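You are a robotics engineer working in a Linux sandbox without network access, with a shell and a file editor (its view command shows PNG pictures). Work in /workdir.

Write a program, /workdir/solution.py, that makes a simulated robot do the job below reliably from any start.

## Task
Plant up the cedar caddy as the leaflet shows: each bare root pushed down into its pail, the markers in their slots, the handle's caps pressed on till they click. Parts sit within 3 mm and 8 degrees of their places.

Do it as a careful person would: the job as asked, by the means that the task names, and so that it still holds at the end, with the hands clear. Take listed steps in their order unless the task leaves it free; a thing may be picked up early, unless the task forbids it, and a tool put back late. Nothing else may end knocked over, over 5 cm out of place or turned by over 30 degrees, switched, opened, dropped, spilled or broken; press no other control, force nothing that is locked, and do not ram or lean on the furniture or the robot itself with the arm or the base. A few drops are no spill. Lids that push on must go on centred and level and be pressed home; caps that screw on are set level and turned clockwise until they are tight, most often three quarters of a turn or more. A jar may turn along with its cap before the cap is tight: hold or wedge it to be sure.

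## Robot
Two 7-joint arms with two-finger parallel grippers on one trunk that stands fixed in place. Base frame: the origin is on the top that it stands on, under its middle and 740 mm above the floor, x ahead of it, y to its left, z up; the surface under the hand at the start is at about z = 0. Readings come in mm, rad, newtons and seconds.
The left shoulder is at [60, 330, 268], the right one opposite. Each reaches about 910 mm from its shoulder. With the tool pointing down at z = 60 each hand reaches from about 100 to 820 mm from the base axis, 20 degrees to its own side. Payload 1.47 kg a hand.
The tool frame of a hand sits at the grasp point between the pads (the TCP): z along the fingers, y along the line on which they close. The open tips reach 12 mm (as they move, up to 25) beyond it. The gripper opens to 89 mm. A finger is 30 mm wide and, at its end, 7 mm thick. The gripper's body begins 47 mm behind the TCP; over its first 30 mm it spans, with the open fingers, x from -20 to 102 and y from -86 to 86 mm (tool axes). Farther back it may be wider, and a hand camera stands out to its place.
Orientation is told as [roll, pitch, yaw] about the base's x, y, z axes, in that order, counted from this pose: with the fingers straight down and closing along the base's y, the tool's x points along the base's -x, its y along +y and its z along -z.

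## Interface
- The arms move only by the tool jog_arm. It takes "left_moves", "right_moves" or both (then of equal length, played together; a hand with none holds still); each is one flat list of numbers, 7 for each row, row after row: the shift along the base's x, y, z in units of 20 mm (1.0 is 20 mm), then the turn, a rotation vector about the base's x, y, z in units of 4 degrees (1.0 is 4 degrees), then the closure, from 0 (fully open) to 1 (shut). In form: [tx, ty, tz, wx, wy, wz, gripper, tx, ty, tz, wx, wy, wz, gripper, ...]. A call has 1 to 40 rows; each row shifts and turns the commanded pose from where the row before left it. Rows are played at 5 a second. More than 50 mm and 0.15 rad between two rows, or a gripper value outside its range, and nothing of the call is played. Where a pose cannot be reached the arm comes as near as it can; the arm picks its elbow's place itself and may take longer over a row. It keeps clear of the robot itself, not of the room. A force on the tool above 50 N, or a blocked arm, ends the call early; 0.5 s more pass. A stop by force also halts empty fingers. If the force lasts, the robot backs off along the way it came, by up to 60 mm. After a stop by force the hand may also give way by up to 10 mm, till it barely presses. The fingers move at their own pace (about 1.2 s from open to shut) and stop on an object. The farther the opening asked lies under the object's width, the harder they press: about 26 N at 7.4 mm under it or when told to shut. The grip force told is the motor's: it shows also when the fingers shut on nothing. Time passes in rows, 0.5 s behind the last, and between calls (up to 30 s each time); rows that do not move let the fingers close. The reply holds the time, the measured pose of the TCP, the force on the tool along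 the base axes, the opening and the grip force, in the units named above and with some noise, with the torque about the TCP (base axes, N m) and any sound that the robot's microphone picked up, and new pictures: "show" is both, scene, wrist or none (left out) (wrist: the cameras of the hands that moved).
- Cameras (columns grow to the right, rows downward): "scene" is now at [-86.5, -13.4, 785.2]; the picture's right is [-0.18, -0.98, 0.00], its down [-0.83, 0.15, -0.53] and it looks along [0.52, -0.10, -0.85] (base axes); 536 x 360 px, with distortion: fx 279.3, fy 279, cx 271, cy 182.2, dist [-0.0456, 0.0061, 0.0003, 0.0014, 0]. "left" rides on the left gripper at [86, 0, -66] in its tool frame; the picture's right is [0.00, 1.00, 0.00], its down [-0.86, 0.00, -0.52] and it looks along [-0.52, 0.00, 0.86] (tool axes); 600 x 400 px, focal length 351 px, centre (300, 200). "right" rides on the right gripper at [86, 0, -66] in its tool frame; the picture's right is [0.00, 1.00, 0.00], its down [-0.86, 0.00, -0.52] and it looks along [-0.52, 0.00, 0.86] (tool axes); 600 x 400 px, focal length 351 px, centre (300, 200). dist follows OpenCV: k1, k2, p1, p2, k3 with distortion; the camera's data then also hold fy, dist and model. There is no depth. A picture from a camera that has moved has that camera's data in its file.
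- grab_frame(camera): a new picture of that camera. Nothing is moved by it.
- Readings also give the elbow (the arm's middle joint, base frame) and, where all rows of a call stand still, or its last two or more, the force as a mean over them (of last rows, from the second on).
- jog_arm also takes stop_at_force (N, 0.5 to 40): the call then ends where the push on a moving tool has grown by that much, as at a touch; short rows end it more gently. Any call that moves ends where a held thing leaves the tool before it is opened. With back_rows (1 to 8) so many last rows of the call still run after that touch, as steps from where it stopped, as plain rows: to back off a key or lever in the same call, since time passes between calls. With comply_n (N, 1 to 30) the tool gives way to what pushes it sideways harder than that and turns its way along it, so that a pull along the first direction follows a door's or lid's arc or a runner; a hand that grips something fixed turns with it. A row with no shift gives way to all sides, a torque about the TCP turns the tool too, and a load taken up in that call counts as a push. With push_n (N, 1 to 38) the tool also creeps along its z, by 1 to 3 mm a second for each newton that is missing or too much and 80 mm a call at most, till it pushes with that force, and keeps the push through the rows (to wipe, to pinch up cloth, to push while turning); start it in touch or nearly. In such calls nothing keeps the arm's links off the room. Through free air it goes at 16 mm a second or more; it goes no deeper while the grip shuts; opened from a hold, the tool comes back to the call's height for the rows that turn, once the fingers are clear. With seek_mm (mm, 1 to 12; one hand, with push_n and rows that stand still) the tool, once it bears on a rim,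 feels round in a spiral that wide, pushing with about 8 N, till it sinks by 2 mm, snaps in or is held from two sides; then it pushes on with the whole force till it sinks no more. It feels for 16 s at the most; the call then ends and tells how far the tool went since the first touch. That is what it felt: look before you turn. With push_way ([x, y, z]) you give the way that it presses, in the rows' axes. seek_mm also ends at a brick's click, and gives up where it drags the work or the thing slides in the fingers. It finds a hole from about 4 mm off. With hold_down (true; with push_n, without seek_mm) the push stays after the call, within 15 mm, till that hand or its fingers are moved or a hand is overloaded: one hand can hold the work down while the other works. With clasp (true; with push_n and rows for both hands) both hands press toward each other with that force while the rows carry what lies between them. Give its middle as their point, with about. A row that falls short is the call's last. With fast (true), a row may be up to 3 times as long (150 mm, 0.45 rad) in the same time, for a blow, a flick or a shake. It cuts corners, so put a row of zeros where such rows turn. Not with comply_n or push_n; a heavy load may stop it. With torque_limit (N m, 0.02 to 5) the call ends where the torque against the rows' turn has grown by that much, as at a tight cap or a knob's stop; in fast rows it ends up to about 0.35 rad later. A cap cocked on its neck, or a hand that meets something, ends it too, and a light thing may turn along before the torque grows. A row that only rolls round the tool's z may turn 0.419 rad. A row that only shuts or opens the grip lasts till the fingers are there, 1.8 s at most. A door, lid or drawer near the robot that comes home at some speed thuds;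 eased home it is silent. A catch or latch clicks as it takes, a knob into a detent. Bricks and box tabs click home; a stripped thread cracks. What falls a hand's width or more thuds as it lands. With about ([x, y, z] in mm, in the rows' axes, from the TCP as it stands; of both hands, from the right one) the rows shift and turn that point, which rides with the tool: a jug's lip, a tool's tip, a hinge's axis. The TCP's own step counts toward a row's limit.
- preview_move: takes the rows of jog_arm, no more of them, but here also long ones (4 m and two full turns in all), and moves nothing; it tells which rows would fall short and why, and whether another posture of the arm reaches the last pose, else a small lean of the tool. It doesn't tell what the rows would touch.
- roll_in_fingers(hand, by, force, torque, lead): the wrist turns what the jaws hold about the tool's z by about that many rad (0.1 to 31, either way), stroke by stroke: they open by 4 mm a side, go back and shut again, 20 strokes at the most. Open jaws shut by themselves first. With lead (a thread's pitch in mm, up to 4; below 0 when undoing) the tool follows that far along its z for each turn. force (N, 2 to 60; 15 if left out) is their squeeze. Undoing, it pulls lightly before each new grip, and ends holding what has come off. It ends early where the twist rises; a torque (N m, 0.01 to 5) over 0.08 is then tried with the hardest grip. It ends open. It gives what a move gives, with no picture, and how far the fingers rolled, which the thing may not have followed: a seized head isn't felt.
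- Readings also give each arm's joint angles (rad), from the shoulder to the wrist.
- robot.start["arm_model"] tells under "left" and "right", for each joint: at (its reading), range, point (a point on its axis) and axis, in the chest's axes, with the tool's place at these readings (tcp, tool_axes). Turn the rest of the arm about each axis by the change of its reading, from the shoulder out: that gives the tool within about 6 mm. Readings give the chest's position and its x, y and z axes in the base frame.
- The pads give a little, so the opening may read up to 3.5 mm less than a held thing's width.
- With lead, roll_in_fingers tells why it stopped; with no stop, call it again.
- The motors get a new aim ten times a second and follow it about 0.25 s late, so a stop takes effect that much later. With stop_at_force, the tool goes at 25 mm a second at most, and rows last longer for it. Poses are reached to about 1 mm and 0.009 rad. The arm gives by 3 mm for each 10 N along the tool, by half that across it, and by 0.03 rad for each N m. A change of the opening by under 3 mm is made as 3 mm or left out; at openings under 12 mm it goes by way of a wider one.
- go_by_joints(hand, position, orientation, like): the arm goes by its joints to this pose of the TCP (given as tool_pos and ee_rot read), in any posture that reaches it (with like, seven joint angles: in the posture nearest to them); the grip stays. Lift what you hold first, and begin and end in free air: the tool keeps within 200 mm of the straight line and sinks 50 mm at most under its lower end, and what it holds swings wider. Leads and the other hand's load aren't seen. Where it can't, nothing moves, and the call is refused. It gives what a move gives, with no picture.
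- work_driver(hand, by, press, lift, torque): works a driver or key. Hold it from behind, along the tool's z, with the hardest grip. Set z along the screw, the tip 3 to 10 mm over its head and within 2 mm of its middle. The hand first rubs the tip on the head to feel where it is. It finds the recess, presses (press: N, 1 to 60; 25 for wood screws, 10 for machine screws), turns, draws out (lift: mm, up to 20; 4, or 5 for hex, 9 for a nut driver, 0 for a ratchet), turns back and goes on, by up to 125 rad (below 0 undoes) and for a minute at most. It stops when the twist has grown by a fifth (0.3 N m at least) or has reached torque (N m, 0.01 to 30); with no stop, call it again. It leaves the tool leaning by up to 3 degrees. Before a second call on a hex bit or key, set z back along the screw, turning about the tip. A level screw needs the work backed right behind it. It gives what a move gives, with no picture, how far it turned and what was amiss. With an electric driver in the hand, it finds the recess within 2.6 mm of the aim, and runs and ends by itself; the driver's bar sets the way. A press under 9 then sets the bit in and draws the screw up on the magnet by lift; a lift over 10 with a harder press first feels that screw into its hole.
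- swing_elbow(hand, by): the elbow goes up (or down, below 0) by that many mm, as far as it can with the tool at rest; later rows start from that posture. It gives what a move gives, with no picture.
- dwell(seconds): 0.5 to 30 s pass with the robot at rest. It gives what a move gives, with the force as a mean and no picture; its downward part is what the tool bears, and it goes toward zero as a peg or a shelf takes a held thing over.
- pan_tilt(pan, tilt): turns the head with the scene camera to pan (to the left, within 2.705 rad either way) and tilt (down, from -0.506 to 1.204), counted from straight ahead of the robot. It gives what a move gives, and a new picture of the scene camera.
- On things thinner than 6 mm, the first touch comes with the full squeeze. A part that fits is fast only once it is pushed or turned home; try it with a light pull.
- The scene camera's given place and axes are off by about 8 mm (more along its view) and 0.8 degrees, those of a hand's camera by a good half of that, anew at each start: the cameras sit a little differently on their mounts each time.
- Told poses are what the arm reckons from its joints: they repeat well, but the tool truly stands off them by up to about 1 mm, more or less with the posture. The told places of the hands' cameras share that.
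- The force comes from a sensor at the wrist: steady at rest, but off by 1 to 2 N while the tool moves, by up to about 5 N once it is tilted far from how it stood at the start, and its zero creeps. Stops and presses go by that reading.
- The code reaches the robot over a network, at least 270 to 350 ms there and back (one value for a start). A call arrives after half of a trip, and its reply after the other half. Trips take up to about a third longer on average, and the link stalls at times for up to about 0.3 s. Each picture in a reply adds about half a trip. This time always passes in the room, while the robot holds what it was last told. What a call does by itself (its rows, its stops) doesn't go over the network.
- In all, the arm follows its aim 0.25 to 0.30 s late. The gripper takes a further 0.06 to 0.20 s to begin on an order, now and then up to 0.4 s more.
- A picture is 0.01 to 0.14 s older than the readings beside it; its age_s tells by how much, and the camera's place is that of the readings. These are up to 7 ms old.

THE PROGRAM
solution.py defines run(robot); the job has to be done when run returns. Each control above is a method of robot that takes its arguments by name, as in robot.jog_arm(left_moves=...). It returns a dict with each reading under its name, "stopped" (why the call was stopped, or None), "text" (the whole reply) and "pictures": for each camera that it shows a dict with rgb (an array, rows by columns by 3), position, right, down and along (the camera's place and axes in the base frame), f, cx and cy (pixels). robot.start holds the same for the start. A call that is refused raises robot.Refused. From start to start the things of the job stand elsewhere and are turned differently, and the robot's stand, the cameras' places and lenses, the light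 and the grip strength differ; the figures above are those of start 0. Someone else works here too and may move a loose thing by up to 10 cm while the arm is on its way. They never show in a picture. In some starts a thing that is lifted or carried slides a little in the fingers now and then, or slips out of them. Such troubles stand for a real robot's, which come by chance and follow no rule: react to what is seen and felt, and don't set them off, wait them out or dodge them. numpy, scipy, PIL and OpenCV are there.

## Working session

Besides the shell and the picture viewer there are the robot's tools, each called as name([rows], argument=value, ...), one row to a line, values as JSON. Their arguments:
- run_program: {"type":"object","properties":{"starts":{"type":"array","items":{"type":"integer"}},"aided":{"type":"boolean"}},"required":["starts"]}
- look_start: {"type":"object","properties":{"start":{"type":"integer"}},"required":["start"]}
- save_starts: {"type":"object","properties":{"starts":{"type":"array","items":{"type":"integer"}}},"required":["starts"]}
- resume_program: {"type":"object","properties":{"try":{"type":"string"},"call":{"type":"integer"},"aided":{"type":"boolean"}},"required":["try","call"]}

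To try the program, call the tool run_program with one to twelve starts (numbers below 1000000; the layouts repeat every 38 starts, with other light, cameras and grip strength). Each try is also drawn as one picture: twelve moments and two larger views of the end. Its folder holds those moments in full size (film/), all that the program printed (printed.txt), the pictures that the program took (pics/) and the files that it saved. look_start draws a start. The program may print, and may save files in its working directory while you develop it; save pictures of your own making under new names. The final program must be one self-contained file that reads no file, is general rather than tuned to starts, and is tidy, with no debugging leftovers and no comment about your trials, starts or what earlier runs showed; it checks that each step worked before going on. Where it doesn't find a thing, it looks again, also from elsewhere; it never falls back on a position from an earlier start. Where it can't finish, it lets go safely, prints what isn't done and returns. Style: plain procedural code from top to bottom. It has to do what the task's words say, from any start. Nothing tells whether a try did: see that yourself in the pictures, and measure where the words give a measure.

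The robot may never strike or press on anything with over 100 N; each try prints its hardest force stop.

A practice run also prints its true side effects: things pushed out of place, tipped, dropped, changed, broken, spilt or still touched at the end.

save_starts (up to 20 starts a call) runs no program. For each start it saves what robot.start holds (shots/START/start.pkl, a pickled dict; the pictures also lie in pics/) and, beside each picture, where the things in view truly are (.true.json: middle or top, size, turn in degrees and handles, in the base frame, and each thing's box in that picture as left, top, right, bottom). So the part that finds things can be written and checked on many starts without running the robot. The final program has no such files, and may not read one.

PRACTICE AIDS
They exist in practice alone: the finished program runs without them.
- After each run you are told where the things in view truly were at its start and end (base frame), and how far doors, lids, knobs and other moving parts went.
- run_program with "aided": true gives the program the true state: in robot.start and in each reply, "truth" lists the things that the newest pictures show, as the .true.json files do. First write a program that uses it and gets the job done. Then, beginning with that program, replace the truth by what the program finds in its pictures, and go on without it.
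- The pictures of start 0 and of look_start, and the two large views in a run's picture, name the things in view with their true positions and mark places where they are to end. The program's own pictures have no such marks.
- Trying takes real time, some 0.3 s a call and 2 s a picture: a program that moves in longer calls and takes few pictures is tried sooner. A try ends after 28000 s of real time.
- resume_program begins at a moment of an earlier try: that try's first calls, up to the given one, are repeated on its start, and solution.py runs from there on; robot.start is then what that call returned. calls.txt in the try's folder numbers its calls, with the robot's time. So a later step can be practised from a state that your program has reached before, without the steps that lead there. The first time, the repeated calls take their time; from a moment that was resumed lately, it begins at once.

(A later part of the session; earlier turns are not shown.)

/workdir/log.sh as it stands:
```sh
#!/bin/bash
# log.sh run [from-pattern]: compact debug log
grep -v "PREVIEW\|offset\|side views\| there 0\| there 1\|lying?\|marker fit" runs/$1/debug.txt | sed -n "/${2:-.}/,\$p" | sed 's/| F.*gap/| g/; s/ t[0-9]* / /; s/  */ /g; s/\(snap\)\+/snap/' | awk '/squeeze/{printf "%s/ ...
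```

run_program(starts=[67,71,72,74,38,39,40,41,42,43,44,45], aided=true)

```text
start 67: the program ran to its end; ended at 2828 s after 1501 calls; force stops 12, the hardest at 69 N; side effects: none; picture: runs/053_start67/film.png
truly, at the start (base frame, mm): small green pail middle [380.0, 271.0, 33.0], turned 72.0 degrees; green marker middle [475.0, 185.0, 40.0], turned -90.0 degrees; small yellow pail middle [300.0, 130.0, 33.0], turned -90.0 degrees; yellow marker middle [475.0, 45.0, 40.0], turned -90.0 degrees; small white pail middle [390.0, 130.0, 33.0], turned -90.0 degrees; white marker middle [475.0, 255.0, 40.0], turned -90.0 degrees; small blue pail middle [540.0, 221.0, 31.0], turned 112.0 degrees; blue marker middle [475.0, 115.0, 40.0], turned -90.0 degrees; handle bar middle [147.0, -146.0, 19.0], turned -22.0 degrees; bare-root pale rosette middle [333.0, -315.0, 38.0], turned 118.0 degrees; bare-root blue rosette middle [495.0, -283.0, 31.0], turned 18.0 degrees; bare-root red rosette middle [404.0, -485.0, 14.0], turned 13.0 degrees; bare-root pink rosette middle [509.0, -400.0, 31.0], turned 135.0 degrees; wooden cap middle [201.0, -378.0, 19.0], turned 167.0 degrees; wooden cap middle [141.0, -367.0, 11.0], turned 172.0 degrees; cedar caddy middle [365.0, -90.0, 84.0], turned -90.0 degrees
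truly, at the end (base frame, mm): small green pail middle [375.0, 12.0, 41.0], turned 179.0 degrees; green marker middle [293.0, 9.0, 40.0], turned -90.0 degrees; small yellow pail middle [374.0, -55.0, 41.0], turned -80.0 degrees; yellow marker middle [324.0, -55.0, 48.0], turned -89.0 degrees; small white pail middle [375.0, -123.0, 41.0], turned 158.0 degrees; white marker middle [324.0, -124.0, 48.0], turned -90.0 degrees; small blue pail middle [375.0, -193.0, 41.0], turned 53.0 degrees; blue marker middle [301.0, 157.0, 10.0], turned -68.0 degrees; handle bar middle [146.0, -145.0, 19.0], turned -22.0 degrees; bare-root pale rosette middle [375.0, 15.0, 62.0], turned 177.0 degrees; bare-root blue rosette middle [372.0, -57.0, 62.0], turned 69.0 degrees; bare-root red rosette middle [373.0, -124.0, 62.0], turned -100.0 degrees; bare-root pink rosette middle [374.0, -193.0, 62.0], turned 167.0 degrees; wooden cap middle [201.0, -378.0, 19.0], turned 167.0 degrees; wooden cap middle [141.0, -367.0, 11.0], turned 172.0 degrees; cedar caddy middle [364.0, -89.0, 84.0], turned -90.0 degrees
GIVEUP the markers could not all be set
done ['plant_rosettes'] 1501 calls 464 pics 3991 s

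start 71: the program ran to its end; ended at 2173 s after 1190 calls; force stops 0; side effects: none; picture: runs/053_start71/film.png
truly, at the start (base frame, mm): small green pail middle [411.0, 165.0, 33.0], turned 67.0 degrees; green marker middle [475.0, 85.0, 40.0], turned -90.0 degrees; small yellow pail middle [466.0, -235.0, 33.0], turned -78.0 degrees; yellow marker middle [475.0, -55.0, 40.0], turned -90.0 degrees; small white pail middle [390.0, 30.0, 33.0], turned -90.0 degrees; white marker middle [475.0, 155.0, 40.0], turned -90.0 degrees; small blue pail middle [311.0, 184.0, 33.0], turned -120.0 degrees; blue marker middle [475.0, 15.0, 40.0], turned -90.0 degrees; handle bar middle [196.0, -62.0, 15.0], turned -74.0 degrees; bare-root pale rosette middle [342.0, -587.0, 31.0], turned -109.0 degrees; bare-root blue rosette middle [331.0, -498.0, 38.0], turned -90.0 degrees; bare-root red rosette middle [477.0, -519.0, 17.0], turned 119.0 degrees; bare-root pink rosette middle [429.0, -583.0, 31.0], turned 72.0 degrees; wooden cap middle [205.0, -302.0, 19.0], turned -135.0 degrees; wooden cap middle [147.0, -365.0, 11.0], turned -73.0 degrees; caddy leaflet middle [636.0, -190.0, 134.0], turned -90.0 degrees
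truly, at the end (base frame, mm): small green pail middle [376.0, -88.0, 41.0], turned 178.0 degrees; green marker middle [326.0, -87.0, 48.0], turned -90.0 degrees; small yellow pail middle [375.0, -156.0, 41.0], turned -54.0 degrees; yellow marker middle [325.0, -155.0, 48.0], turned -90.0 degrees; small white pail middle [375.0, -224.0, 41.0], turned -95.0 degrees; white marker middle [325.0, -223.0, 48.0], turned -90.0 degrees; small blue pail middle [375.0, -290.0, 41.0], turned 160.0 degrees; blue marker middle [326.0, -291.0, 48.0], turned -90.0 degrees; handle bar middle [376.0, -189.0, 140.0], turned -90.0 degrees; bare-root pale rosette middle [376.0, -90.0, 62.0], turned -4.0 degrees; bare-root blue rosette middle [373.0, -157.0, 62.0], turned 63.0 degrees; bare-root red rosette middle [372.0, -225.0, 62.0], turned -121.0 degrees; bare-root pink rosette middle [375.0, -291.0, 62.0], turned -128.0 degrees; wooden cap middle [375.0, -339.0, 159.0], turned -164.0 degrees; wooden cap middle [375.0, -39.0, 159.0], turned -3.0 degrees; cedar caddy middle [365.0, -189.0, 84.0], turned -90.0 degrees
done ['press_caps'] 1190 calls 251 pics 3356 s

start 72: the program ran to its end; ended at 490 s after 216 calls; force stops 0; side effects: none; picture: runs/053_start72/film.png
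truly, at the start (base frame, mm): small green pail middle [547.0, 189.0, 29.0], turned -68.0 degrees; green marker middle [475.0, 135.0, 40.0], turned -90.0 degrees; small yellow pail middle [300.0, 80.0, 33.0], turned -90.0 degrees; yellow marker middle [475.0, -5.0, 40.0], turned -90.0 degrees; small white pail middle [390.0, 80.0, 33.0], turned -90.0 degrees; white marker middle [475.0, 205.0, 40.0], turned -90.0 degrees; small blue pail middle [364.0, 229.0, 33.0], turned 61.0 degrees; blue marker middle [475.0, 65.0, 40.0], turned -90.0 degrees; handle bar middle [157.0, -193.0, 7.0], turned -82.0 degrees; bare-root pale rosette middle [431.0, -532.0, 31.0], turned 36.0 degrees; bare-root blue rosette middle [492.0, -403.0, 31.0], turned 104.0 degrees; bare-root red rosette middle [418.0, -452.0, 39.0], turned -90.0 degrees; bare-root pink rosette middle [331.0, -366.0, 38.0], turned -90.0 degrees; wooden cap middle [261.0, -431.0, 19.0], turned -149.0 degrees; wooden cap middle [253.0, -213.0, 19.0], turned -80.0 degrees; cedar caddy middle [365.0, -140.0, 84.0], turned -90.0 degrees
truly, at the end (base frame, mm): small green pail middle [547.0, 189.0, 29.0], turned -68.0 degrees; small yellow pail middle [375.0, -107.0, 41.0], turned -81.0 degrees; small white pail middle [375.0, -174.0, 41.0], turned 160.0 degrees; white marker middle [475.0, 205.0, 40.0], turned -90.0 degrees; small blue pail middle [374.0, -242.0, 41.0], turned -10.0 degrees; handle bar middle [157.0, -193.0, 7.0], turned -82.0 degrees; bare-root blue rosette middle [492.0, -403.0, 31.0], turned 104.0 degrees; bare-root red rosette middle [418.0, -452.0, 39.0], turned -90.0 degrees; bare-root pink rosette middle [331.0, -366.0, 38.0], turned -90.0 degrees; wooden cap middle [261.0, -431.0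, 19.0], turned -149.0 degrees; wooden cap middle [253.0, -213.0, 19.0], turned -80.0 degrees; cedar caddy middle [365.0, -140.0, 84.0], turned -90.0 degrees; planting board middle [365.0, -140.0, 18.0], turned -90.0 degrees
GIVEUP no more pail was found
done ['look_round'] 216 calls 81 pics 669 s

start 74: the program ran to its end; ended at 1792 s after 929 calls; force stops 0; side effects: none; picture: runs/053_start74/film.png
truly, at the start (base frame, mm): small green pail middle [524.0, 238.0, 33.0], turned 109.0 degrees; green marker middle [475.0, 185.0, 40.0], turned -90.0 degrees; small yellow pail middle [300.0, 130.0, 33.0], turned -90.0 degrees; yellow marker middle [475.0, 45.0, 40.0], turned -90.0 degrees; small white pail middle [405.0, 130.0, 33.0], turned 165.0 degrees; white marker middle [475.0, 255.0, 40.0], turned -90.0 degrees; small blue pail middle [369.0, 303.0, 33.0], turned 153.0 degrees; blue marker middle [475.0, 115.0, 40.0], turned -90.0 degrees; handle bar middle [166.0, -140.0, 11.0], turned 101.0 degrees; bare-root pale rosette middle [418.0, -314.0, 38.0], turned -90.0 degrees; bare-root blue rosette middle [481.0, -341.0, 31.0], turned 14.0 degrees; bare-root red rosette middle [383.0, -489.0, 13.0], turned 107.0 degrees; bare-root pink rosette middle [486.0, -470.0, 31.0], turned -167.0 degrees; wooden cap middle [276.0, -455.0, 19.0], turned -3.0 degrees; wooden cap middle [217.0, -438.0, 19.0], turned 31.0 degrees; cedar caddy middle [365.0, -90.0, 84.0], turned -90.0 degrees
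truly, at the end (base frame, mm): small green pail middle [375.0, 12.0, 41.0], turned -164.0 degrees; green marker middle [325.0, 13.0, 48.0], turned -91.0 degrees; small yellow pail middle [374.0, -56.0, 41.0], turned -128.0 degrees; yellow marker middle [325.0, -55.0, 48.0], turned -90.0 degrees; small white pail middle [375.0, -124.0, 41.0], turned 176.0 degrees; white marker middle [325.0, -123.0, 48.0], turned -90.0 degrees; small blue pail middle [375.0, -191.0, 41.0], turned 73.0 degrees; blue marker middle [324.0, -191.0, 48.0], turned -90.0 degrees; handle bar middle [375.0, -89.0, 140.0], turned 90.0 degrees; bare-root pale rosette middle [375.0, 10.0, 62.0], turned 5.0 degrees; bare-root blue rosette middle [372.0, -57.0, 62.0], turned 47.0 degrees; bare-root red rosette middle [372.0, -125.0, 62.0], turned -121.0 degrees; bare-root pink rosette middle [376.0, -191.0, 62.0], turned -46.0 degrees; wooden cap middle [375.0, -239.0, 159.0], turned -28.0 degrees; wooden cap middle [375.0, 61.0, 159.0], turned 112.0 degrees; cedar caddy middle [365.0, -89.0, 84.0], turned -90.0 degrees
done ['press_caps'] 929 calls 207 pics 2869 s

start 38: the program ran to its end; ended at 2114 s after 1126 calls; force stops 0; side effects: none; picture: runs/053_start38/film.png
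truly, at the start (base frame, mm): small green pail middle [427.0, 229.0, 33.0], turned -164.0 degrees; green marker middle [475.0, 185.0, 40.0], turned -90.0 degrees; small yellow pail middle [300.0, 130.0, 33.0], turned -90.0 degrees; yellow marker middle [475.0, 45.0, 40.0], turned -90.0 degrees; small white pail middle [378.0, 110.0, 33.0], turned -176.0 degrees; white marker middle [475.0, 255.0, 40.0], turned -90.0 degrees; small blue pail middle [325.0, 302.0, 33.0], turned -90.0 degrees; blue marker middle [475.0, 115.0, 40.0], turned -90.0 degrees; handle bar middle [250.0, -90.0, 25.0], turned -90.0 degrees; bare-root pale rosette middle [500.0, -263.0, 31.0], turned 176.0 degrees; bare-root blue rosette middle [371.0, -476.0, 31.0], turned -4.0 degrees; bare-root red rosette middle [512.0, -378.0, 17.0], turned -73.0 degrees; bare-root pink rosette middle [463.0, -475.0, 31.0], turned -54.0 degrees; wooden cap middle [259.0, -438.0, 19.0], turned 99.0 degrees; wooden cap middle [207.0, -120.0, 19.0], turned -87.0 degrees; cedar caddy middle [365.0, -90.0, 84.0], turned -90.0 degrees
truly, at the end (base frame, mm): small green pail middle [375.0, 12.0, 41.0], turned -43.0 degrees; green marker middle [326.0, 12.0, 48.0], turned -90.0 degrees; small yellow pail middle [374.0, -56.0, 41.0], turned -141.0 degrees; yellow marker middle [325.0, -56.0, 48.0], turned -90.0 degrees; small white pail middle [374.0, -124.0, 41.0], turned -175.0 degrees; white marker middle [326.0, -124.0, 48.0], turned -90.0 degrees; small blue pail middle [374.0, -192.0, 41.0], turned -160.0 degrees; blue marker middle [325.0, -192.0, 48.0], turned -90.0 degrees; handle bar middle [375.0, -90.0, 140.0], turned -90.0 degrees; bare-root pale rosette middle [373.0, 13.0, 62.0], turned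 -109.0 degrees; bare-root blue rosette middle [374.0, -58.0, 62.0], turned 125.0 degrees; bare-root red rosette middle [372.0, -124.0, 62.0], turned -130.0 degrees; bare-root pink rosette middle [373.0, -192.0, 62.0], turned 95.0 degrees; wooden cap middle [375.0, 60.0, 159.0], turned 151.0 degrees; wooden cap middle [375.0, -240.0, 159.0], turned -130.0 degrees; cedar caddy middle [365.0, -90.0, 84.0], turned -90.0 degrees
done ['press_caps'] 1126 calls 239 pics 3303 s

start 39: the program ran to its end; ended at 1781 s after 941 calls; force stops 0; side effects: none; picture: runs/053_start39/film.png
truly, at the start (base frame, mm): small green pail middle [522.0, 306.0, 33.0], turned -168.0 degrees; green marker middle [475.0, 185.0, 40.0], turned -90.0 degrees; small yellow pail middle [303.0, 109.0, 33.0], turned 88.0 degrees; yellow marker middle [475.0, 45.0, 40.0], turned -90.0 degrees; small white pail middle [390.0, 130.0, 33.0], turned -90.0 degrees; white marker middle [475.0, 255.0, 40.0], turned -90.0 degrees; small blue pail middle [320.0, 303.0, 33.0], turned -111.0 degrees; blue marker middle [475.0, 115.0, 40.0], turned -90.0 degrees; handle bar middle [170.0, -9.0, 12.0], turned -75.0 degrees; bare-root pale rosette middle [422.0, -464.0, 31.0], turned -90.0 degrees; bare-root blue rosette middle [493.0, -387.0, 31.0], turned -49.0 degrees; bare-root red rosette middle [316.0, -527.0, 11.0], turned 103.0 degrees; bare-root pink rosette middle [331.0, -316.0, 38.0], turned -90.0 degrees; wooden cap middle [247.0, -408.0, 19.0], turned 19.0 degrees; wooden cap middle [277.0, -310.0, 19.0], turned -123.0 degrees; cedar caddy middle [365.0, -90.0, 84.0], turned -90.0 degrees
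truly, at the end (base frame, mm): small green pail middle [374.0, 12.0, 41.0], turned -88.0 degrees; green marker middle [324.0, 13.0, 48.0], turned -90.0 degrees; small yellow pail middle [375.0, -56.0, 41.0], turned 98.0 degrees; yellow marker middle [324.0, -56.0, 48.0], turned -90.0 degrees; small white pail middle [376.0, -123.0, 41.0], turned -141.0 degrees; white marker middle [325.0, -123.0, 48.0], turned -90.0 degrees; small blue pail middle [375.0, -191.0, 41.0], turned 174.0 degrees; blue marker middle [325.0, -192.0, 48.0], turned -90.0 degrees; handle bar middle [375.0, -89.0, 140.0], turned -90.0 degrees; bare-root pale rosette middle [377.0, 12.0, 62.0], turned 85.0 degrees; bare-root blue rosette middle [373.0, -55.0, 62.0], turned 2.0 degrees; bare-root red rosette middle [376.0, -121.0, 62.0], turned 133.0 degrees; bare-root pink rosette middle [376.0, -190.0, 62.0], turned -2.0 degrees; wooden cap middle [374.0, 61.0, 159.0], turned 128.0 degrees; wooden cap middle [375.0, -239.0, 159.0], turned -100.0 degrees; cedar caddy middle [364.0, -89.0, 84.0], turned -90.0 degrees
done ['press_caps'] 941 calls 211 pics 3665 s

start 40: the program ran to its end; ended at 1895 s after 1031 calls; force stops 0; side effects: none; picture: runs/053_start40/film.png
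truly, at the start (base frame, mm): small green pail middle [319.0, 321.0, 31.0], turned -121.0 degrees; green marker middle [475.0, 185.0, 40.0], turned -90.0 degrees; small yellow pail middle [300.0, 130.0, 33.0], turned -90.0 degrees; yellow marker middle [475.0, 45.0, 40.0], turned -90.0 degrees; small white pail middle [390.0, 130.0, 33.0], turned -90.0 degrees; white marker middle [475.0, 255.0, 40.0], turned -90.0 degrees; small blue pail middle [417.0, 264.0, 33.0], turned 3.0 degrees; blue marker middle [475.0, 115.0, 40.0], turned -90.0 degrees; handle bar middle [250.0, -90.0, 25.0], turned -90.0 degrees; bare-root pale rosette middle [486.0, -379.0, 31.0], turned 44.0 degrees; bare-root blue rosette middle [331.0, -398.0, 38.0], turned -90.0 degrees; bare-root red rosette middle [346.0, -489.0, 13.0], turned 139.0 degrees; bare-root pink rosette middle [481.0, -459.0, 31.0], turned 7.0 degrees; wooden cap middle [178.0, -46.0, 12.0], turned 110.0 degrees; wooden cap middle [158.0, -139.0, 11.0], turned -10.0 degrees; cedar caddy middle [365.0, -90.0, 84.0], turned -90.0 degrees
truly, at the end (base frame, mm): small green pail middle [374.0, 12.0, 41.0], turned -130.0 degrees; green marker middle [325.0, 11.0, 48.0], turned -90.0 degrees; small yellow pail middle [375.0, -57.0, 41.0], turned -140.0 degrees; yellow marker middle [326.0, -57.0, 48.0], turned -90.0 degrees; small white pail middle [375.0, -124.0, 41.0], turned 160.0 degrees; white marker middle [325.0, -125.0, 48.0], turned -90.0 degrees; small blue pail middle [375.0, -193.0, 41.0], turned -67.0 degrees; blue marker middle [325.0, -193.0, 48.0], turned -90.0 degrees; handle bar middle [375.0, -91.0, 140.0], turned -90.0 degrees; bare-root pale rosette middle [377.0, 12.0, 62.0], turned 103.0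 degrees; bare-root blue rosette middle [377.0, -55.0, 62.0], turned -113.0 degrees; bare-root red rosette middle [373.0, -125.0, 62.0], turned -88.0 degrees; bare-root pink rosette middle [376.0, -193.0, 62.0], turned -39.0 degrees; wooden cap middle [375.0, 59.0, 159.0], turned -65.0 degrees; wooden cap middle [375.0, -241.0, 159.0], turned -44.0 degrees; cedar caddy middle [365.0, -91.0, 84.0], turned -90.0 degrees
done ['press_caps'] 1031 calls 229 pics 2863 s

start 41: the program ran to its end; ended at 1772 s after 915 calls; force stops 0; side effects: none; picture: runs/053_start41/film.png
truly, at the start (base frame, mm): small green pail middle [302.0, 321.0, 31.0], turned -170.0 degrees; green marker middle [475.0, 185.0, 40.0], turned -90.0 degrees; small yellow pail middle [323.0, 119.0, 33.0], turned 17.0 degrees; yellow marker middle [475.0, 45.0, 40.0], turned -90.0 degrees; small white pail middle [429.0, 112.0, 33.0], turned -95.0 degrees; white marker middle [475.0, 255.0, 40.0], turned -90.0 degrees; small blue pail middle [543.0, 188.0, 30.0], turned -144.0 degrees; blue marker middle [475.0, 115.0, 40.0], turned -90.0 degrees; handle bar middle [174.0, -243.0, 7.0], turned -89.0 degrees; bare-root pale rosette middle [496.0, -132.0, 31.0], turned -89.0 degrees; bare-root blue rosette middle [331.0, -398.0, 38.0], turned -90.0 degrees; bare-root red rosette middle [433.0, -473.0, 17.0], turned -70.0 degrees; bare-root pink rosette middle [324.0, -501.0, 23.0], turned -154.0 degrees; wooden cap middle [244.0, 18.0, 19.0], turned -10.0 degrees; wooden cap middle [219.0, -189.0, 19.0], turned 54.0 degrees; cedar caddy middle [365.0, -90.0, 84.0], turned -90.0 degrees
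truly, at the end (base frame, mm): small green pail middle [375.0, 11.0, 41.0], turned 169.0 degrees; green marker middle [326.0, 12.0, 48.0], turned -90.0 degrees; small yellow pail middle [374.0, -56.0, 41.0], turned 48.0 degrees; yellow marker middle [326.0, -57.0, 48.0], turned -90.0 degrees; small white pail middle [375.0, -125.0, 41.0], turned -174.0 degrees; white marker middle [326.0, -125.0, 48.0], turned -90.0 degrees; small blue pail middle [375.0, -193.0, 41.0], turned 156.0 degrees; blue marker middle [326.0, -193.0, 48.0], turned -90.0 degrees; handle bar middle [375.0, -91.0, 140.0], turned -90.0 degrees; bare-root pale rosette middle [374.0, 8.0, 62.0], turned -5.0 degrees; bare-root blue rosette middle [376.0, -55.0, 62.0], turned -109.0 degrees; bare-root red rosette middle [373.0, -126.0, 62.0], turned -109.0 degrees; bare-root pink rosette middle [376.0, -192.0, 62.0], turned -13.0 degrees; wooden cap middle [375.0, 59.0, 159.0], turned 35.0 degrees; wooden cap middle [376.0, -241.0, 159.0], turned 44.0 degrees; cedar caddy middle [365.0, -91.0, 84.0], turned -90.0 degrees
done ['press_caps'] 915 calls 200 pics 2780 s

start 42: the program ran to its end; ended at 2189 s after 1114 calls; force stops 0; side effects: none; picture: runs/053_start42/film.png
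truly, at the start (base frame, mm): small green pail middle [373.0, 198.0, 33.0], turned -102.0 degrees; green marker middle [475.0, 85.0, 40.0], turned -90.0 degrees; small yellow pail middle [300.0, 30.0, 33.0], turned -90.0 degrees; yellow marker middle [475.0, -55.0, 40.0], turned -90.0 degrees; small white pail middle [403.0, 25.0, 33.0], turned -69.0 degrees; white marker middle [475.0, 155.0, 40.0], turned -90.0 degrees; small blue pail middle [300.0, 120.0, 33.0], turned -90.0 degrees; blue marker middle [475.0, 15.0, 40.0], turned -90.0 degrees; handle bar middle [161.0, -128.0, 7.0], turned 90.0 degrees; bare-root pale rosette middle [504.0, -515.0, 31.0], turned -156.0 degrees; bare-root blue rosette middle [456.0, -589.0, 31.0], turned 81.0 degrees; bare-root red rosette middle [480.0, -426.0, 17.0], turned 101.0 degrees; bare-root pink rosette middle [331.0, -416.0, 38.0], turned -90.0 degrees; wooden cap middle [216.0, -533.0, 19.0], turned -120.0 degrees; caddy leaflet middle [636.0, -190.0, 134.0], turned -90.0 degrees; yellow t-shirt middle [232.0, -898.0, 2.0], its own corners (two of the hem, then the upper outer ends) [[-28.0, -1080.0, 2.0], [-28.0, -716.0, 3.0], [359.0, -624.0, 3.0], [359.0, -1173.0, 3.0]], the middle of its top edge [456.0, -898.0, 2.0], 100% lying open
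truly, at the end (base frame, mm): small green pail middle [376.0, -88.0, 41.0], turned -2.0 degrees; green marker middle [326.0, -88.0, 48.0], turned -90.0 degrees; small yellow pail middle [374.0, -156.0, 41.0], turned -83.0 degrees; yellow marker middle [325.0, -156.0, 48.0], turned -90.0 degrees; small white pail middle [375.0, -223.0, 41.0], turned -50.0 degrees; white marker middle [325.0, -224.0, 48.0], turned -90.0 degrees; small blue pail middle [374.0, -292.0, 41.0], turned -98.0 degrees; blue marker middle [325.0, -292.0, 48.0], turned -89.0 degrees; handle bar middle [375.0, -189.0, 140.0], turned 90.0 degrees; bare-root pale rosette middle [375.0, -90.0, 62.0], turned -6.0 degrees; bare-root blue rosette middle [376.0, -156.0, 62.0], turned -139.0 degrees; bare-root red rosette middle [373.0, -224.0, 62.0], turned -123.0 degrees; bare-root pink rosette middle [375.0, -292.0, 62.0], turned -42.0 degrees; wooden cap middle [375.0, -40.0, 159.0], turned -22.0 degrees; wooden cap middle [375.0, -340.0, 159.0], turned 143.0 degrees; cedar caddy middle [365.0, -190.0, 84.0], turned -90.0 degrees
done ['press_caps'] 1114 calls 239 pics 3472 s

start 43: the program ran to its end; ended at 1797 s after 961 calls; force stops 0; side effects: none; picture: runs/053_start43/film.png
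truly, at the start (base frame, mm): small green pail middle [543.0, 297.0, 30.0], turned 63.0 degrees; green marker middle [475.0, 185.0, 40.0], turned -90.0 degrees; small yellow pail middle [300.0, 130.0, 33.0], turned -90.0 degrees; yellow marker middle [475.0, 45.0, 40.0], turned -90.0 degrees; small white pail middle [474.0, -55.0, 33.0], turned -69.0 degrees; white marker middle [475.0, 255.0, 40.0], turned -90.0 degrees; small blue pail middle [316.0, 307.0, 33.0], turned -82.0 degrees; blue marker middle [475.0, 115.0, 40.0], turned -90.0 degrees; handle bar middle [179.0, 45.0, 13.0], turned 107.0 degrees; bare-root pale rosette middle [387.0, -477.0, 31.0], turned -111.0 degrees; bare-root blue rosette middle [321.0, -468.0, 31.0], turned 11.0 degrees; bare-root red rosette middle [502.0, -347.0, 17.0], turned -38.0 degrees; bare-root pink rosette middle [331.0, -316.0, 38.0], turned -90.0 degrees; wooden cap middle [248.0, -270.0, 19.0], turned 22.0 degrees; wooden cap middle [246.0, -462.0, 19.0], turned 35.0 degrees; cedar caddy middle [365.0, -90.0, 84.0], turned -90.0 degrees
truly, at the end (base frame, mm): small green pail middle [375.0, 13.0, 41.0], turned 122.0 degrees; green marker middle [325.0, 13.0, 48.0], turned -90.0 degrees; small yellow pail middle [375.0, -56.0, 41.0], turned -140.0 degrees; yellow marker middle [325.0, -55.0, 48.0], turned -90.0 degrees; small white pail middle [375.0, -124.0, 41.0], turned -89.0 degrees; white marker middle [325.0, -123.0, 48.0], turned -88.0 degrees; small blue pail middle [375.0, -192.0, 41.0], turned -152.0 degrees; blue marker middle [325.0, -192.0, 48.0], turned -90.0 degrees; handle bar middle [375.0, -89.0, 140.0], turned 90.0 degrees; bare-root pale rosette middle [373.0, 11.0, 62.0], turned -40.0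 degrees; bare-root blue rosette middle [376.0, -58.0, 62.0], turned 131.0 degrees; bare-root red rosette middle [372.0, -124.0, 62.0], turned -149.0 degrees; bare-root pink rosette middle [375.0, -192.0, 62.0], turned 3.0 degrees; wooden cap middle [375.0, -239.0, 159.0], turned 51.0 degrees; wooden cap middle [375.0, 61.0, 159.0], turned 111.0 degrees; cedar caddy middle [365.0, -89.0, 84.0], turned -90.0 degrees
done ['press_caps'] 961 calls 204 pics 3023 s

start 44: the program ran to its end; ended at 1924 s after 1052 calls; force stops 0; side effects: none; picture: runs/053_start44/film.png
truly, at the start (base frame, mm): small green pail middle [424.0, 215.0, 33.0], turned -112.0 degrees; green marker middle [475.0, 135.0, 40.0], turned -90.0 degrees; small yellow pail middle [483.0, -168.0, 33.0], turned -45.0 degrees; yellow marker middle [475.0, -5.0, 40.0], turned -90.0 degrees; small white pail middle [390.0, 80.0, 33.0], turned -90.0 degrees; white marker middle [475.0, 205.0, 40.0], turned -90.0 degrees; small blue pail middle [313.0, 219.0, 33.0], turned 11.0 degrees; blue marker middle [475.0, 65.0, 40.0], turned -90.0 degrees; handle bar middle [215.0, -96.0, 19.0], turned 105.0 degrees; bare-root pale rosette middle [498.0, -445.0, 31.0], turned 134.0 degrees; bare-root blue rosette middle [384.0, -519.0, 31.0], turned -179.0 degrees; bare-root red rosette middle [493.0, -383.0, 17.0], turned 172.0 degrees; bare-root pink rosette middle [331.0, -366.0, 38.0], turned -90.0 degrees; wooden cap middle [210.0, -387.0, 19.0], turned -123.0 degrees; cedar caddy middle [365.0, -140.0, 84.0], turned -90.0 degrees; planting board middle [365.0, -140.0, 18.0], turned -90.0 degrees
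truly, at the end (base frame, mm): small green pail middle [374.0, -38.0, 41.0], turned -11.0 degrees; green marker middle [324.0, -38.0, 48.0], turned -90.0 degrees; small yellow pail middle [375.0, -107.0, 41.0], turned -26.0 degrees; yellow marker middle [325.0, -107.0, 48.0], turned -90.0 degrees; small white pail middle [374.0, -174.0, 41.0], turned -91.0 degrees; white marker middle [324.0, -174.0, 48.0], turned -90.0 degrees; small blue pail middle [374.0, -242.0, 41.0], turned -48.0 degrees; blue marker middle [325.0, -242.0, 48.0], turned -90.0 degrees; handle bar middle [374.0, -139.0, 140.0], turned 90.0 degrees; bare-root pale rosette middle [375.0, -36.0, 62.0], turned 164.0 degrees; bare-root blue rosette middle [375.0, -104.0, 62.0], turned -49.0 degrees; bare-root red rosette middle [375.0, -176.0, 62.0], turned -10.0 degrees; bare-root pink rosette middle [375.0, -242.0, 62.0], turned -48.0 degrees; wooden cap middle [374.0, -290.0, 159.0], turned -99.0 degrees; wooden cap middle [374.0, 10.0, 159.0], turned 91.0 degrees; cedar caddy middle [364.0, -140.0, 84.0], turned -90.0 degrees
done ['press_caps'] 1052 calls 214 pics 3100 s

start 45: the program ran to its end; ended at 1839 s after 968 calls; force stops 0; side effects: none; picture: runs/053_start45/film.png
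truly, at the start (base frame, mm): small green pail middle [435.0, 277.0, 30.0], turned -92.0 degrees; green marker middle [475.0, 135.0, 40.0], turned -90.0 degrees; small yellow pail middle [300.0, 80.0, 33.0], turned -90.0 degrees; yellow marker middle [475.0, -5.0, 40.0], turned -90.0 degrees; small white pail middle [467.0, -105.0, 33.0], turned 176.0 degrees; white marker middle [475.0, 205.0, 40.0], turned -90.0 degrees; small blue pail middle [319.0, 188.0, 33.0], turned -73.0 degrees; blue marker middle [475.0, 65.0, 40.0], turned -90.0 degrees; handle bar middle [180.0, -389.0, 12.0], turned 96.0 degrees; bare-root pale rosette middle [477.0, -411.0, 31.0], turned -163.0 degrees; bare-root blue rosette middle [389.0, -546.0, 23.0], turned -78.0 degrees; bare-root red rosette middle [508.0, -475.0, 17.0], turned -13.0 degrees; bare-root pink rosette middle [331.0, -366.0, 38.0], turned -90.0 degrees; wooden cap middle [274.0, -106.0, 19.0], turned 46.0 degrees; wooden cap middle [214.0, -128.0, 19.0], turned 4.0 degrees; cedar caddy middle [365.0, -140.0, 84.0], turned -90.0 degrees
truly, at the end (base frame, mm): small green pail middle [376.0, -38.0, 41.0], turned -101.0 degrees; green marker middle [325.0, -38.0, 48.0], turned -90.0 degrees; small yellow pail middle [374.0, -106.0, 41.0], turned -81.0 degrees; yellow marker middle [324.0, -106.0, 48.0], turned -90.0 degrees; small white pail middle [374.0, -175.0, 41.0], turned 146.0 degrees; white marker middle [325.0, -174.0, 48.0], turned -91.0 degrees; small blue pail middle [375.0, -243.0, 41.0], turned -122.0 degrees; blue marker middle [325.0, -242.0, 48.0], turned -90.0 degrees; handle bar middle [375.0, -141.0, 140.0], turned 90.0 degrees; bare-root pale rosette middle [378.0, -37.0, 62.0], turned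 133.0 degrees; bare-root blue rosette middle [372.0, -107.0, 62.0], turned 50.0 degrees; bare-root red rosette middle [372.0, -176.0, 62.0], turned -99.0 degrees; bare-root pink rosette middle [376.0, -243.0, 62.0], turned -55.0 degrees; wooden cap middle [375.0, -290.0, 159.0], turned -109.0 degrees; wooden cap middle [375.0, 10.0, 159.0], turned -7.0 degrees; cedar caddy middle [365.0, -140.0, 84.0], turned -90.0 degrees
done ['press_caps'] 968 calls 206 pics 2973 s
```

```bash
cd /workdir; W=175 ./log.sh 053_start67 "checkpoint plant" | head -75
```

```text
#601 checkpoint plant_rosettes
#609 l marker yellow [474.3 45.4 60.6] [ 0.05 -0.01 1. ] 0.71 2 (30.55 13.56 0 3 20) | g 68.0 0.0 
!#615 #619 l slotted [-0.6 -0.8 3.6] [-0.07 -0.03 1. ] 0.36 ((yellow marker (476.00 45.00 40.00) 2)) | g 0.0 23.3 
#630 l marker yellow [476.5 44.8 60.8] [ 0.04 -0. 1. ] 0.73 2 (32.58 13.55 0 3 20) | g 0.0 22.3 
#646 l held [-2.7 0.7 23.8] [-0.04 0.02 -1. ] was [ 0. 0. 19.4] [ 0. 0. -1.] (0.60 0.61 0.61 0.52 0.60) 0.61 | g 2.9 25.1 
#655 l slot [ 2. 0.5 -0.4] 4.27 | g 2.9 24.4 
#657 l touch 24.14 | g 2.9 24.7 stopped in row 3 (left hand): the force on the too
#658 l sought -1.76 | g 2.9 25.4 
#658 l marker in -1.76 [-1.2 4.1 -1.8] | g 2.9 25.4 
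#664 l slotted [0.9 1.5 0.7] [0. 0.01 1. ] 0.65 ((yellow marker (324.00 -55.00 48.00) 0)) | g 14.0 0.2 
#671 l marker blue [474.3 115.4 60.6] [0.06 0.01 1. ] 0.74 2 (32.36 13.53 0 3 20) | g 14.0 0.0 
#687 l held [ 0.1 0.1 22. ] [ 0.04 -0. -1. ] was [ 0. 0. 19.4] [ 0. 0. -1.] (0.65 0.65 0.65 0.58 0.64) 0.65 | g 2.9 25.2 
#696 l slot [ 1.3 0.9 -0. ] 5.05 | g 2.9 24.7 
#699 l touch 29.70 | g 2.9 24.6 stopped in row 2 (left hand): the force on the too
#699 l marker in 29.70 [-0.3 -0.5 29.7] | g 2.9 24.6 stopped in row 2 (left hand): the force on the too
!#708 #708 THUD
#714 l slotted [-4.8 -4.2 -2.7] [-0.06 -0.09 0.99] 0.39 ((blue marker (294.00 166.00 10.00) 90)) | g 0.0 22.8 
#724 l not there marker [474.3 115.4 60.6] | g 0.0 22.4 
#731 l marker green [474.2 185.3 60. ] [0.04 0.01 1. ] 0.73 2 (32.00 13.85 0 3 20) | g 0.0 23.0 
#747 l held [-3.2 0.1 21.8] [-0.01 -0. -1. ] was [ 0. 0. 19.4] [ 0. 0. -1.] (0.63 0.63 0.63 0.58 0.55) 0.63 | g 2.9 24.5 
!#754 #756 l slot [ 1.5 1.5 -0.7] 5.46 | g 0.0 22.9 
#760 l slotted [-7.6 4.1 -4.5] [-0.18 0.02 0.98] 0.43 ((green marker (293.00 10.00 40.00) 2)) | g 0.0 22.8 
#771 l not there marker [474.2 185.3 60. ] | g 0.0 23.0 
#778 l marker white [474.3 255.4 59.9] [0.01 0.01 1. ] 0.64 2 (32.16 13.64 0 3 20) | g 0.0 22.8 
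#794 l held [-2.4 -0.2 20.7] [-0.01 -0.01 -1. ] was [ 0. 0. 19.4] [ 0. 0. -1.] (0.62 0.61 0.62 0.41 0.59) 0.62 | g 2.9 24.1 
#803 l slot [ 1.5 1.2 -0.3] 5.25 | g 2.9 25.1 
#805 l touch 20.87 | g 2.9 25.4 stopped in row 4 (left hand): the force on the too
#806 l sought -1.33 | g 2.9 25.2 stopped in row 4 (left hand): it sank and bears ag
#806 l marker in -1.33 [-1.8 4. -1.3] | g 2.9 25.2 stopped in row 4 (left hand): it sank and bears ag
#812 l slotted [-0.3 1.1 1.2] [-0.05 0.01 1. ] 0.68 ((white marker (323.00 -123.00 48.00) 3)) | g 14.0 0.1 
#817 BY JOINTS
#843 l fallen marker [275.4 158.1 10.5] [-0.92 -0.39 0.04] [0.04 0.02 1. ] (0.75 0.75 0.75 0.75 0.75) 0.87 | g 14.0 0.0 
#844 l marker blue [275.4 158.1 10.5] [-0.92 -0.39 0.04] 0.87 8 (2.06 21.75 90 12 26) | g 14.0 0.0 
!#850 #854 l slotted [-0.4 5.5 5. ] [-0.07 0.13 0.99] 0.41 ((blue marker (294.00 166.00 10.00) 90)) | g 0.0 22.8 
#864 l not there marker [275.4 158.1 10.5] | g 0.0 22.5 
#874 l fallen marker [275.3 158.4 10.1] [-0.92 -0.4 0.04] [0.04 0.01 1. ] (0.73 0.73 0.73 0.73 0.73) 0.87 | g 0.0 21.8 
#875 l marker blue [275.3 158.4 10.1] [-0.92 -0.4 0.04] 0.87 8 (2.10 19.38 90 12 26) | g 0.0 21.8 
!#880 !#881 #885 l slotted [-4.1 -5.1 -0.7] [-0.08 -0.06 0.99] 0.38 ((blue marker (294.00 166.00 10.00) 90)) | g 0.0 22.3 
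#895 l fallen marker [275.4 158.5 10.3] [-0.92 -0.39 0.03] [0.03 0.02 1. ] (0.73 0.73 0.73 0.73 0.73) 0.86 | g 0.0 22.3 
#896 l marker blue [275.4 158.5 10.3] [-0.92 -0.39 0.03] 0.86 12 (2.55 15.96 90 12 26) | g 0.0 22.3 
#901 STOP stopped in row 2 (left hand): the force on the tool passed its limit at 55 N (the readings
!#902 #906 l slotted [-0.3 5.3 4.7] [-0.04 0.13 0.99] 0.40 ((blue marker (294.00 166.00 10.00) 90)) | g 0.0 22.5 
#916 l fallen marker [275.7 158.1 10.2] [-0.92 -0.4 0.03] [0.03 0.01 1. ] (0.74 0.74 0.74 0.74 0.74) 0.86 | g 0.0 22.8 
#917 l marker blue [275.7 158.1 10.2] [-0.92 -0.4 0.03] 0.86 12 (2.50 16.30 90 12 26) | g 0.0 22.8 
#922 STOP stopped in row 2 (left hand): the force on the tool passed its limit at 54 N (the readings
!#923 #927 l slotted [-3.3 -5.2 0.1] [-0.06 -0.12 0.99] 0.39 ((blue marker (294.00 166.00 10.00) 90)) | g 0.0 22.7 
#937 l fallen marker [275.2 158.5 10.3] [-0.92 -0.4 0.04] [0.03 0.02 1. ] (0.74 0.74 0.74 0.74 0.74) 0.86 | g 0.0 22.5 
#938 l marker blue [275.2 158.5 10.3] [-0.92 -0.4 0.04] 0.86 12 (2.36 17.25 90 12 26) | g 0.0 22.5 
!#943 !#944 #948 l slotted [-7.5 -4.2 -6.3] [-0.11 -0.1 0.99] 0.40 ((blue marker (294.00 166.00 10.00) 90)) | g 0.0 22.8 
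#958 l fallen marker [275.6 157.9 10.1] [-0.91 -0.41 0.04] [0.04 0.02 1. ] (0.73 0.73 0.73 0.73 0.73) 0.87 | g 0.0 22.2 
#959 l marker blue [275.6 157.9 10.1] [-0.91 -0.41 0.04] 0.87 8 (1.98 20.46 90 12 26) | g 0.0 22.2 
!#965 #969 l slotted [-3.6 -4.9 0.3] [-0.07 -0.11 0.99] 0.40 ((blue marker (294.00 166.00 10.00) 90)) | g 0.0 22.5 
#979 l fallen marker [275.8 157.4 10.2] [-0.91 -0.41 0.04] [0.03 0.02 1. ] (0.73 0.73 0.74 0.73 0.73) 0.86 | g 0.0 23.0 
#980 l marker blue [275.8 157.4 10.2] [-0.91 -0.41 0.04] 0.86 8 (2.03 20.04 90 12 26) | g 0.0 23.0 
!#985 !#986 #990 l slotted [-2.2 -5.7 2. ] [-0.05 -0.08 1. ] 0.38 ((blue marker (294.00 165.00 10.00) 90)) | g 0.0 22.5 
#1000 l fallen marker [276.3 157.1 10.3] [-0.91 -0.41 0.04] [0.04 0.02 1. ] (0.73 0.73 0.73 0.73 0.73) 0.87 | g 0.0 22.7 
#1001 l marker blue [276.3 157.1 10.3] [-0.91 -0.41 0.04] 0.87 12 (2.25 18.06 90 12 26) | g 0.0 22.7 
!#1007 #1011 l slotted [-2.5 -5.5 1.7] [-0.05 -0.09 1. ] 0.40 ((blue marker (295.00 164.00 10.00) 90)) | g 0.0 22.6 
#1021 l fallen marker [276.5 156.4 10. ] [-0.91 -0.4 0.05] [0.04 0.03 1. ] (0.76 0.76 0.76 0.76 0.76) 0.87 | g 0.0 22.8 
#1021 l marker blue [276.5 156.4 10. ] [-0.91 -0.4 0.05] 0.87 0 None | g 0.0 22.8 
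#1031 l fallen marker [276.5 156.5 10. ] [-0.91 -0.4 0.05] [0.04 0.02 1. ] (0.76 0.76 0.76 0.76 0.76) 0.87 | g 0.0 22.2 
#1032 l marker blue [276.5 156.5 10. ] [-0.91 -0.4 0.05] 0.87 4 (1.60 25.40 90 12 26) | g 0.0 22.2 
#1037 STOP stopped in row 2 (left hand): the force on the tool passed its limit at 50 N (the readings
!#1038 #1042 l slotted [-0.3 5.5 5.3] [-0.07 0.14 0.99] 0.42 ((blue marker (295.00 164.00 10.00) 90)) | g 0.0 20.5 
#1052 l fallen marker [276.6 156.3 10.1] [-0.92 -0.4 0.04] [0.04 0. 1. ] (0.76 0.76 0.76 0.76 0.76) 0.87 | g 0.0 20.4 
#1053 l marker blue [276.6 156.3 10.1] [-0.92 -0.4 0.04] 0.87 6 (1.83 22.11 90 12 26) | g 0.0 20.4 
!#1059 #1063 l slotted [-2.8 -5.2 1.6] [-0.09 -0.08 0.99] 0.39 ((blue marker (295.00 164.00 10.00) 90)) | g 0.0 22.3 
#1073 l fallen marker [276.7 156.7 10.1] [-0.92 -0.39 0.04] [0.04 0.01 1. ] (0.75 0.75 0.75 0.75 0.75) 0.86 | g 0.0 21.8 
#1074 l marker blue [276.7 156.7 10.1] [-0.92 -0.39 0.04] 0.86 4 (1.79 22.68 90 12 26) | g 0.0 21.8 
!#1080 #1084 l slotted [-0.7 5.4 4.4] [-0.06 0.14 0.99] 0.42 ((blue marker (295.00 164.00 10.00) 90)) | g 0.0 22.9 
#1094 l fallen marker [276.8 156.3 10.3] [-0.92 -0.39 0.04] [0.04 0.01 1. ] (0.75 0.75 0.75 0.75 0.75) 0.87 | g 0.0 23.2 
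#1095 l marker blue [276.8 156.3 10.3] [-0.92 -0.39 0.04] 0.87 8 (2.16 18.79 90 12 26) | g 0.0 23.2 
!#1101 #1105 l slotted [-6.3 8.8 -2.5] [-0.15 0.06 0.99] 0.41 ((blue marker (296.00 164.00 10.00) 90)) | g 0.0 22.6 
#1115 l fallen marker [277.2 156.4 10.2] [-0.92 -0.38 0.04] [0.04 0.02 1. ] (0.75 0.75 0.75 0.75 0.75) 0.87 | g 0.0 22.9 
#1116 l marker blue [277.2 156.4 10.2] [-0.92 -0.38 0.04] 0.87 8 (2.05 19.85 90 12 26) | g 0.0 22.9 
```

```bash
cd /workdir; W=400 ./log.sh 053_start72 | grep -v "pail down\|seated" | head -30
```

```text
#49 l [ 364.6 -140.2 -0. ] ((pai None [389. 81.] 5.81) (pai None [299. 81.] 3.37) (pai None [364. 227.] 3.17) (pai None [550. 190.] 0.70) (ros pale [ 430. -532.] 1.78) (ros blue [ 495. -403.] 3.69) (ros red [ 419. -456.] 3.32) (ros pink [ 326. -370.] 4.46) (cap cap [ 252. -213.] 5.19) (cap cap [ 260. -431.] 3.29) (bar bar [ 162. -195.] 1.15)) | g 88.8 0.1 
#49 checkpoint look_round
#56 l pail white [388.8 79.9 52. ] [-0.02 0. 1. ] 0.88 81 (14.47 7.81 0 54 68) | g 88.8 0.0 
#79 l pail yellow [299.1 80. 50.4] [-0.01 0. 1. ] 0.83 158 (18.42 7.38 0 54 68) | g 68.0 0.1 
#102 l pail blue [363. 228.9 51.3] [-0.01 0.01 1. ] 0.83 165 (36.41 10.57 0 54 68) | g 68.0 0.0 
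#125 BY JOINTS
#127 l not there pail [550.2 189.5 44.8] | g 68.0 0.1 
#150 r not there pail [ 419.8 -449. 48. ] | g 88.8 0.1 
#157 r pail blue [ 374.6 -241.8 59.3] [0.08 0.09 0.99] 0.75 47 (7.87 14.53 12 54 68) | g 88.8 0.0 
GIVEUP no more pail was found
```

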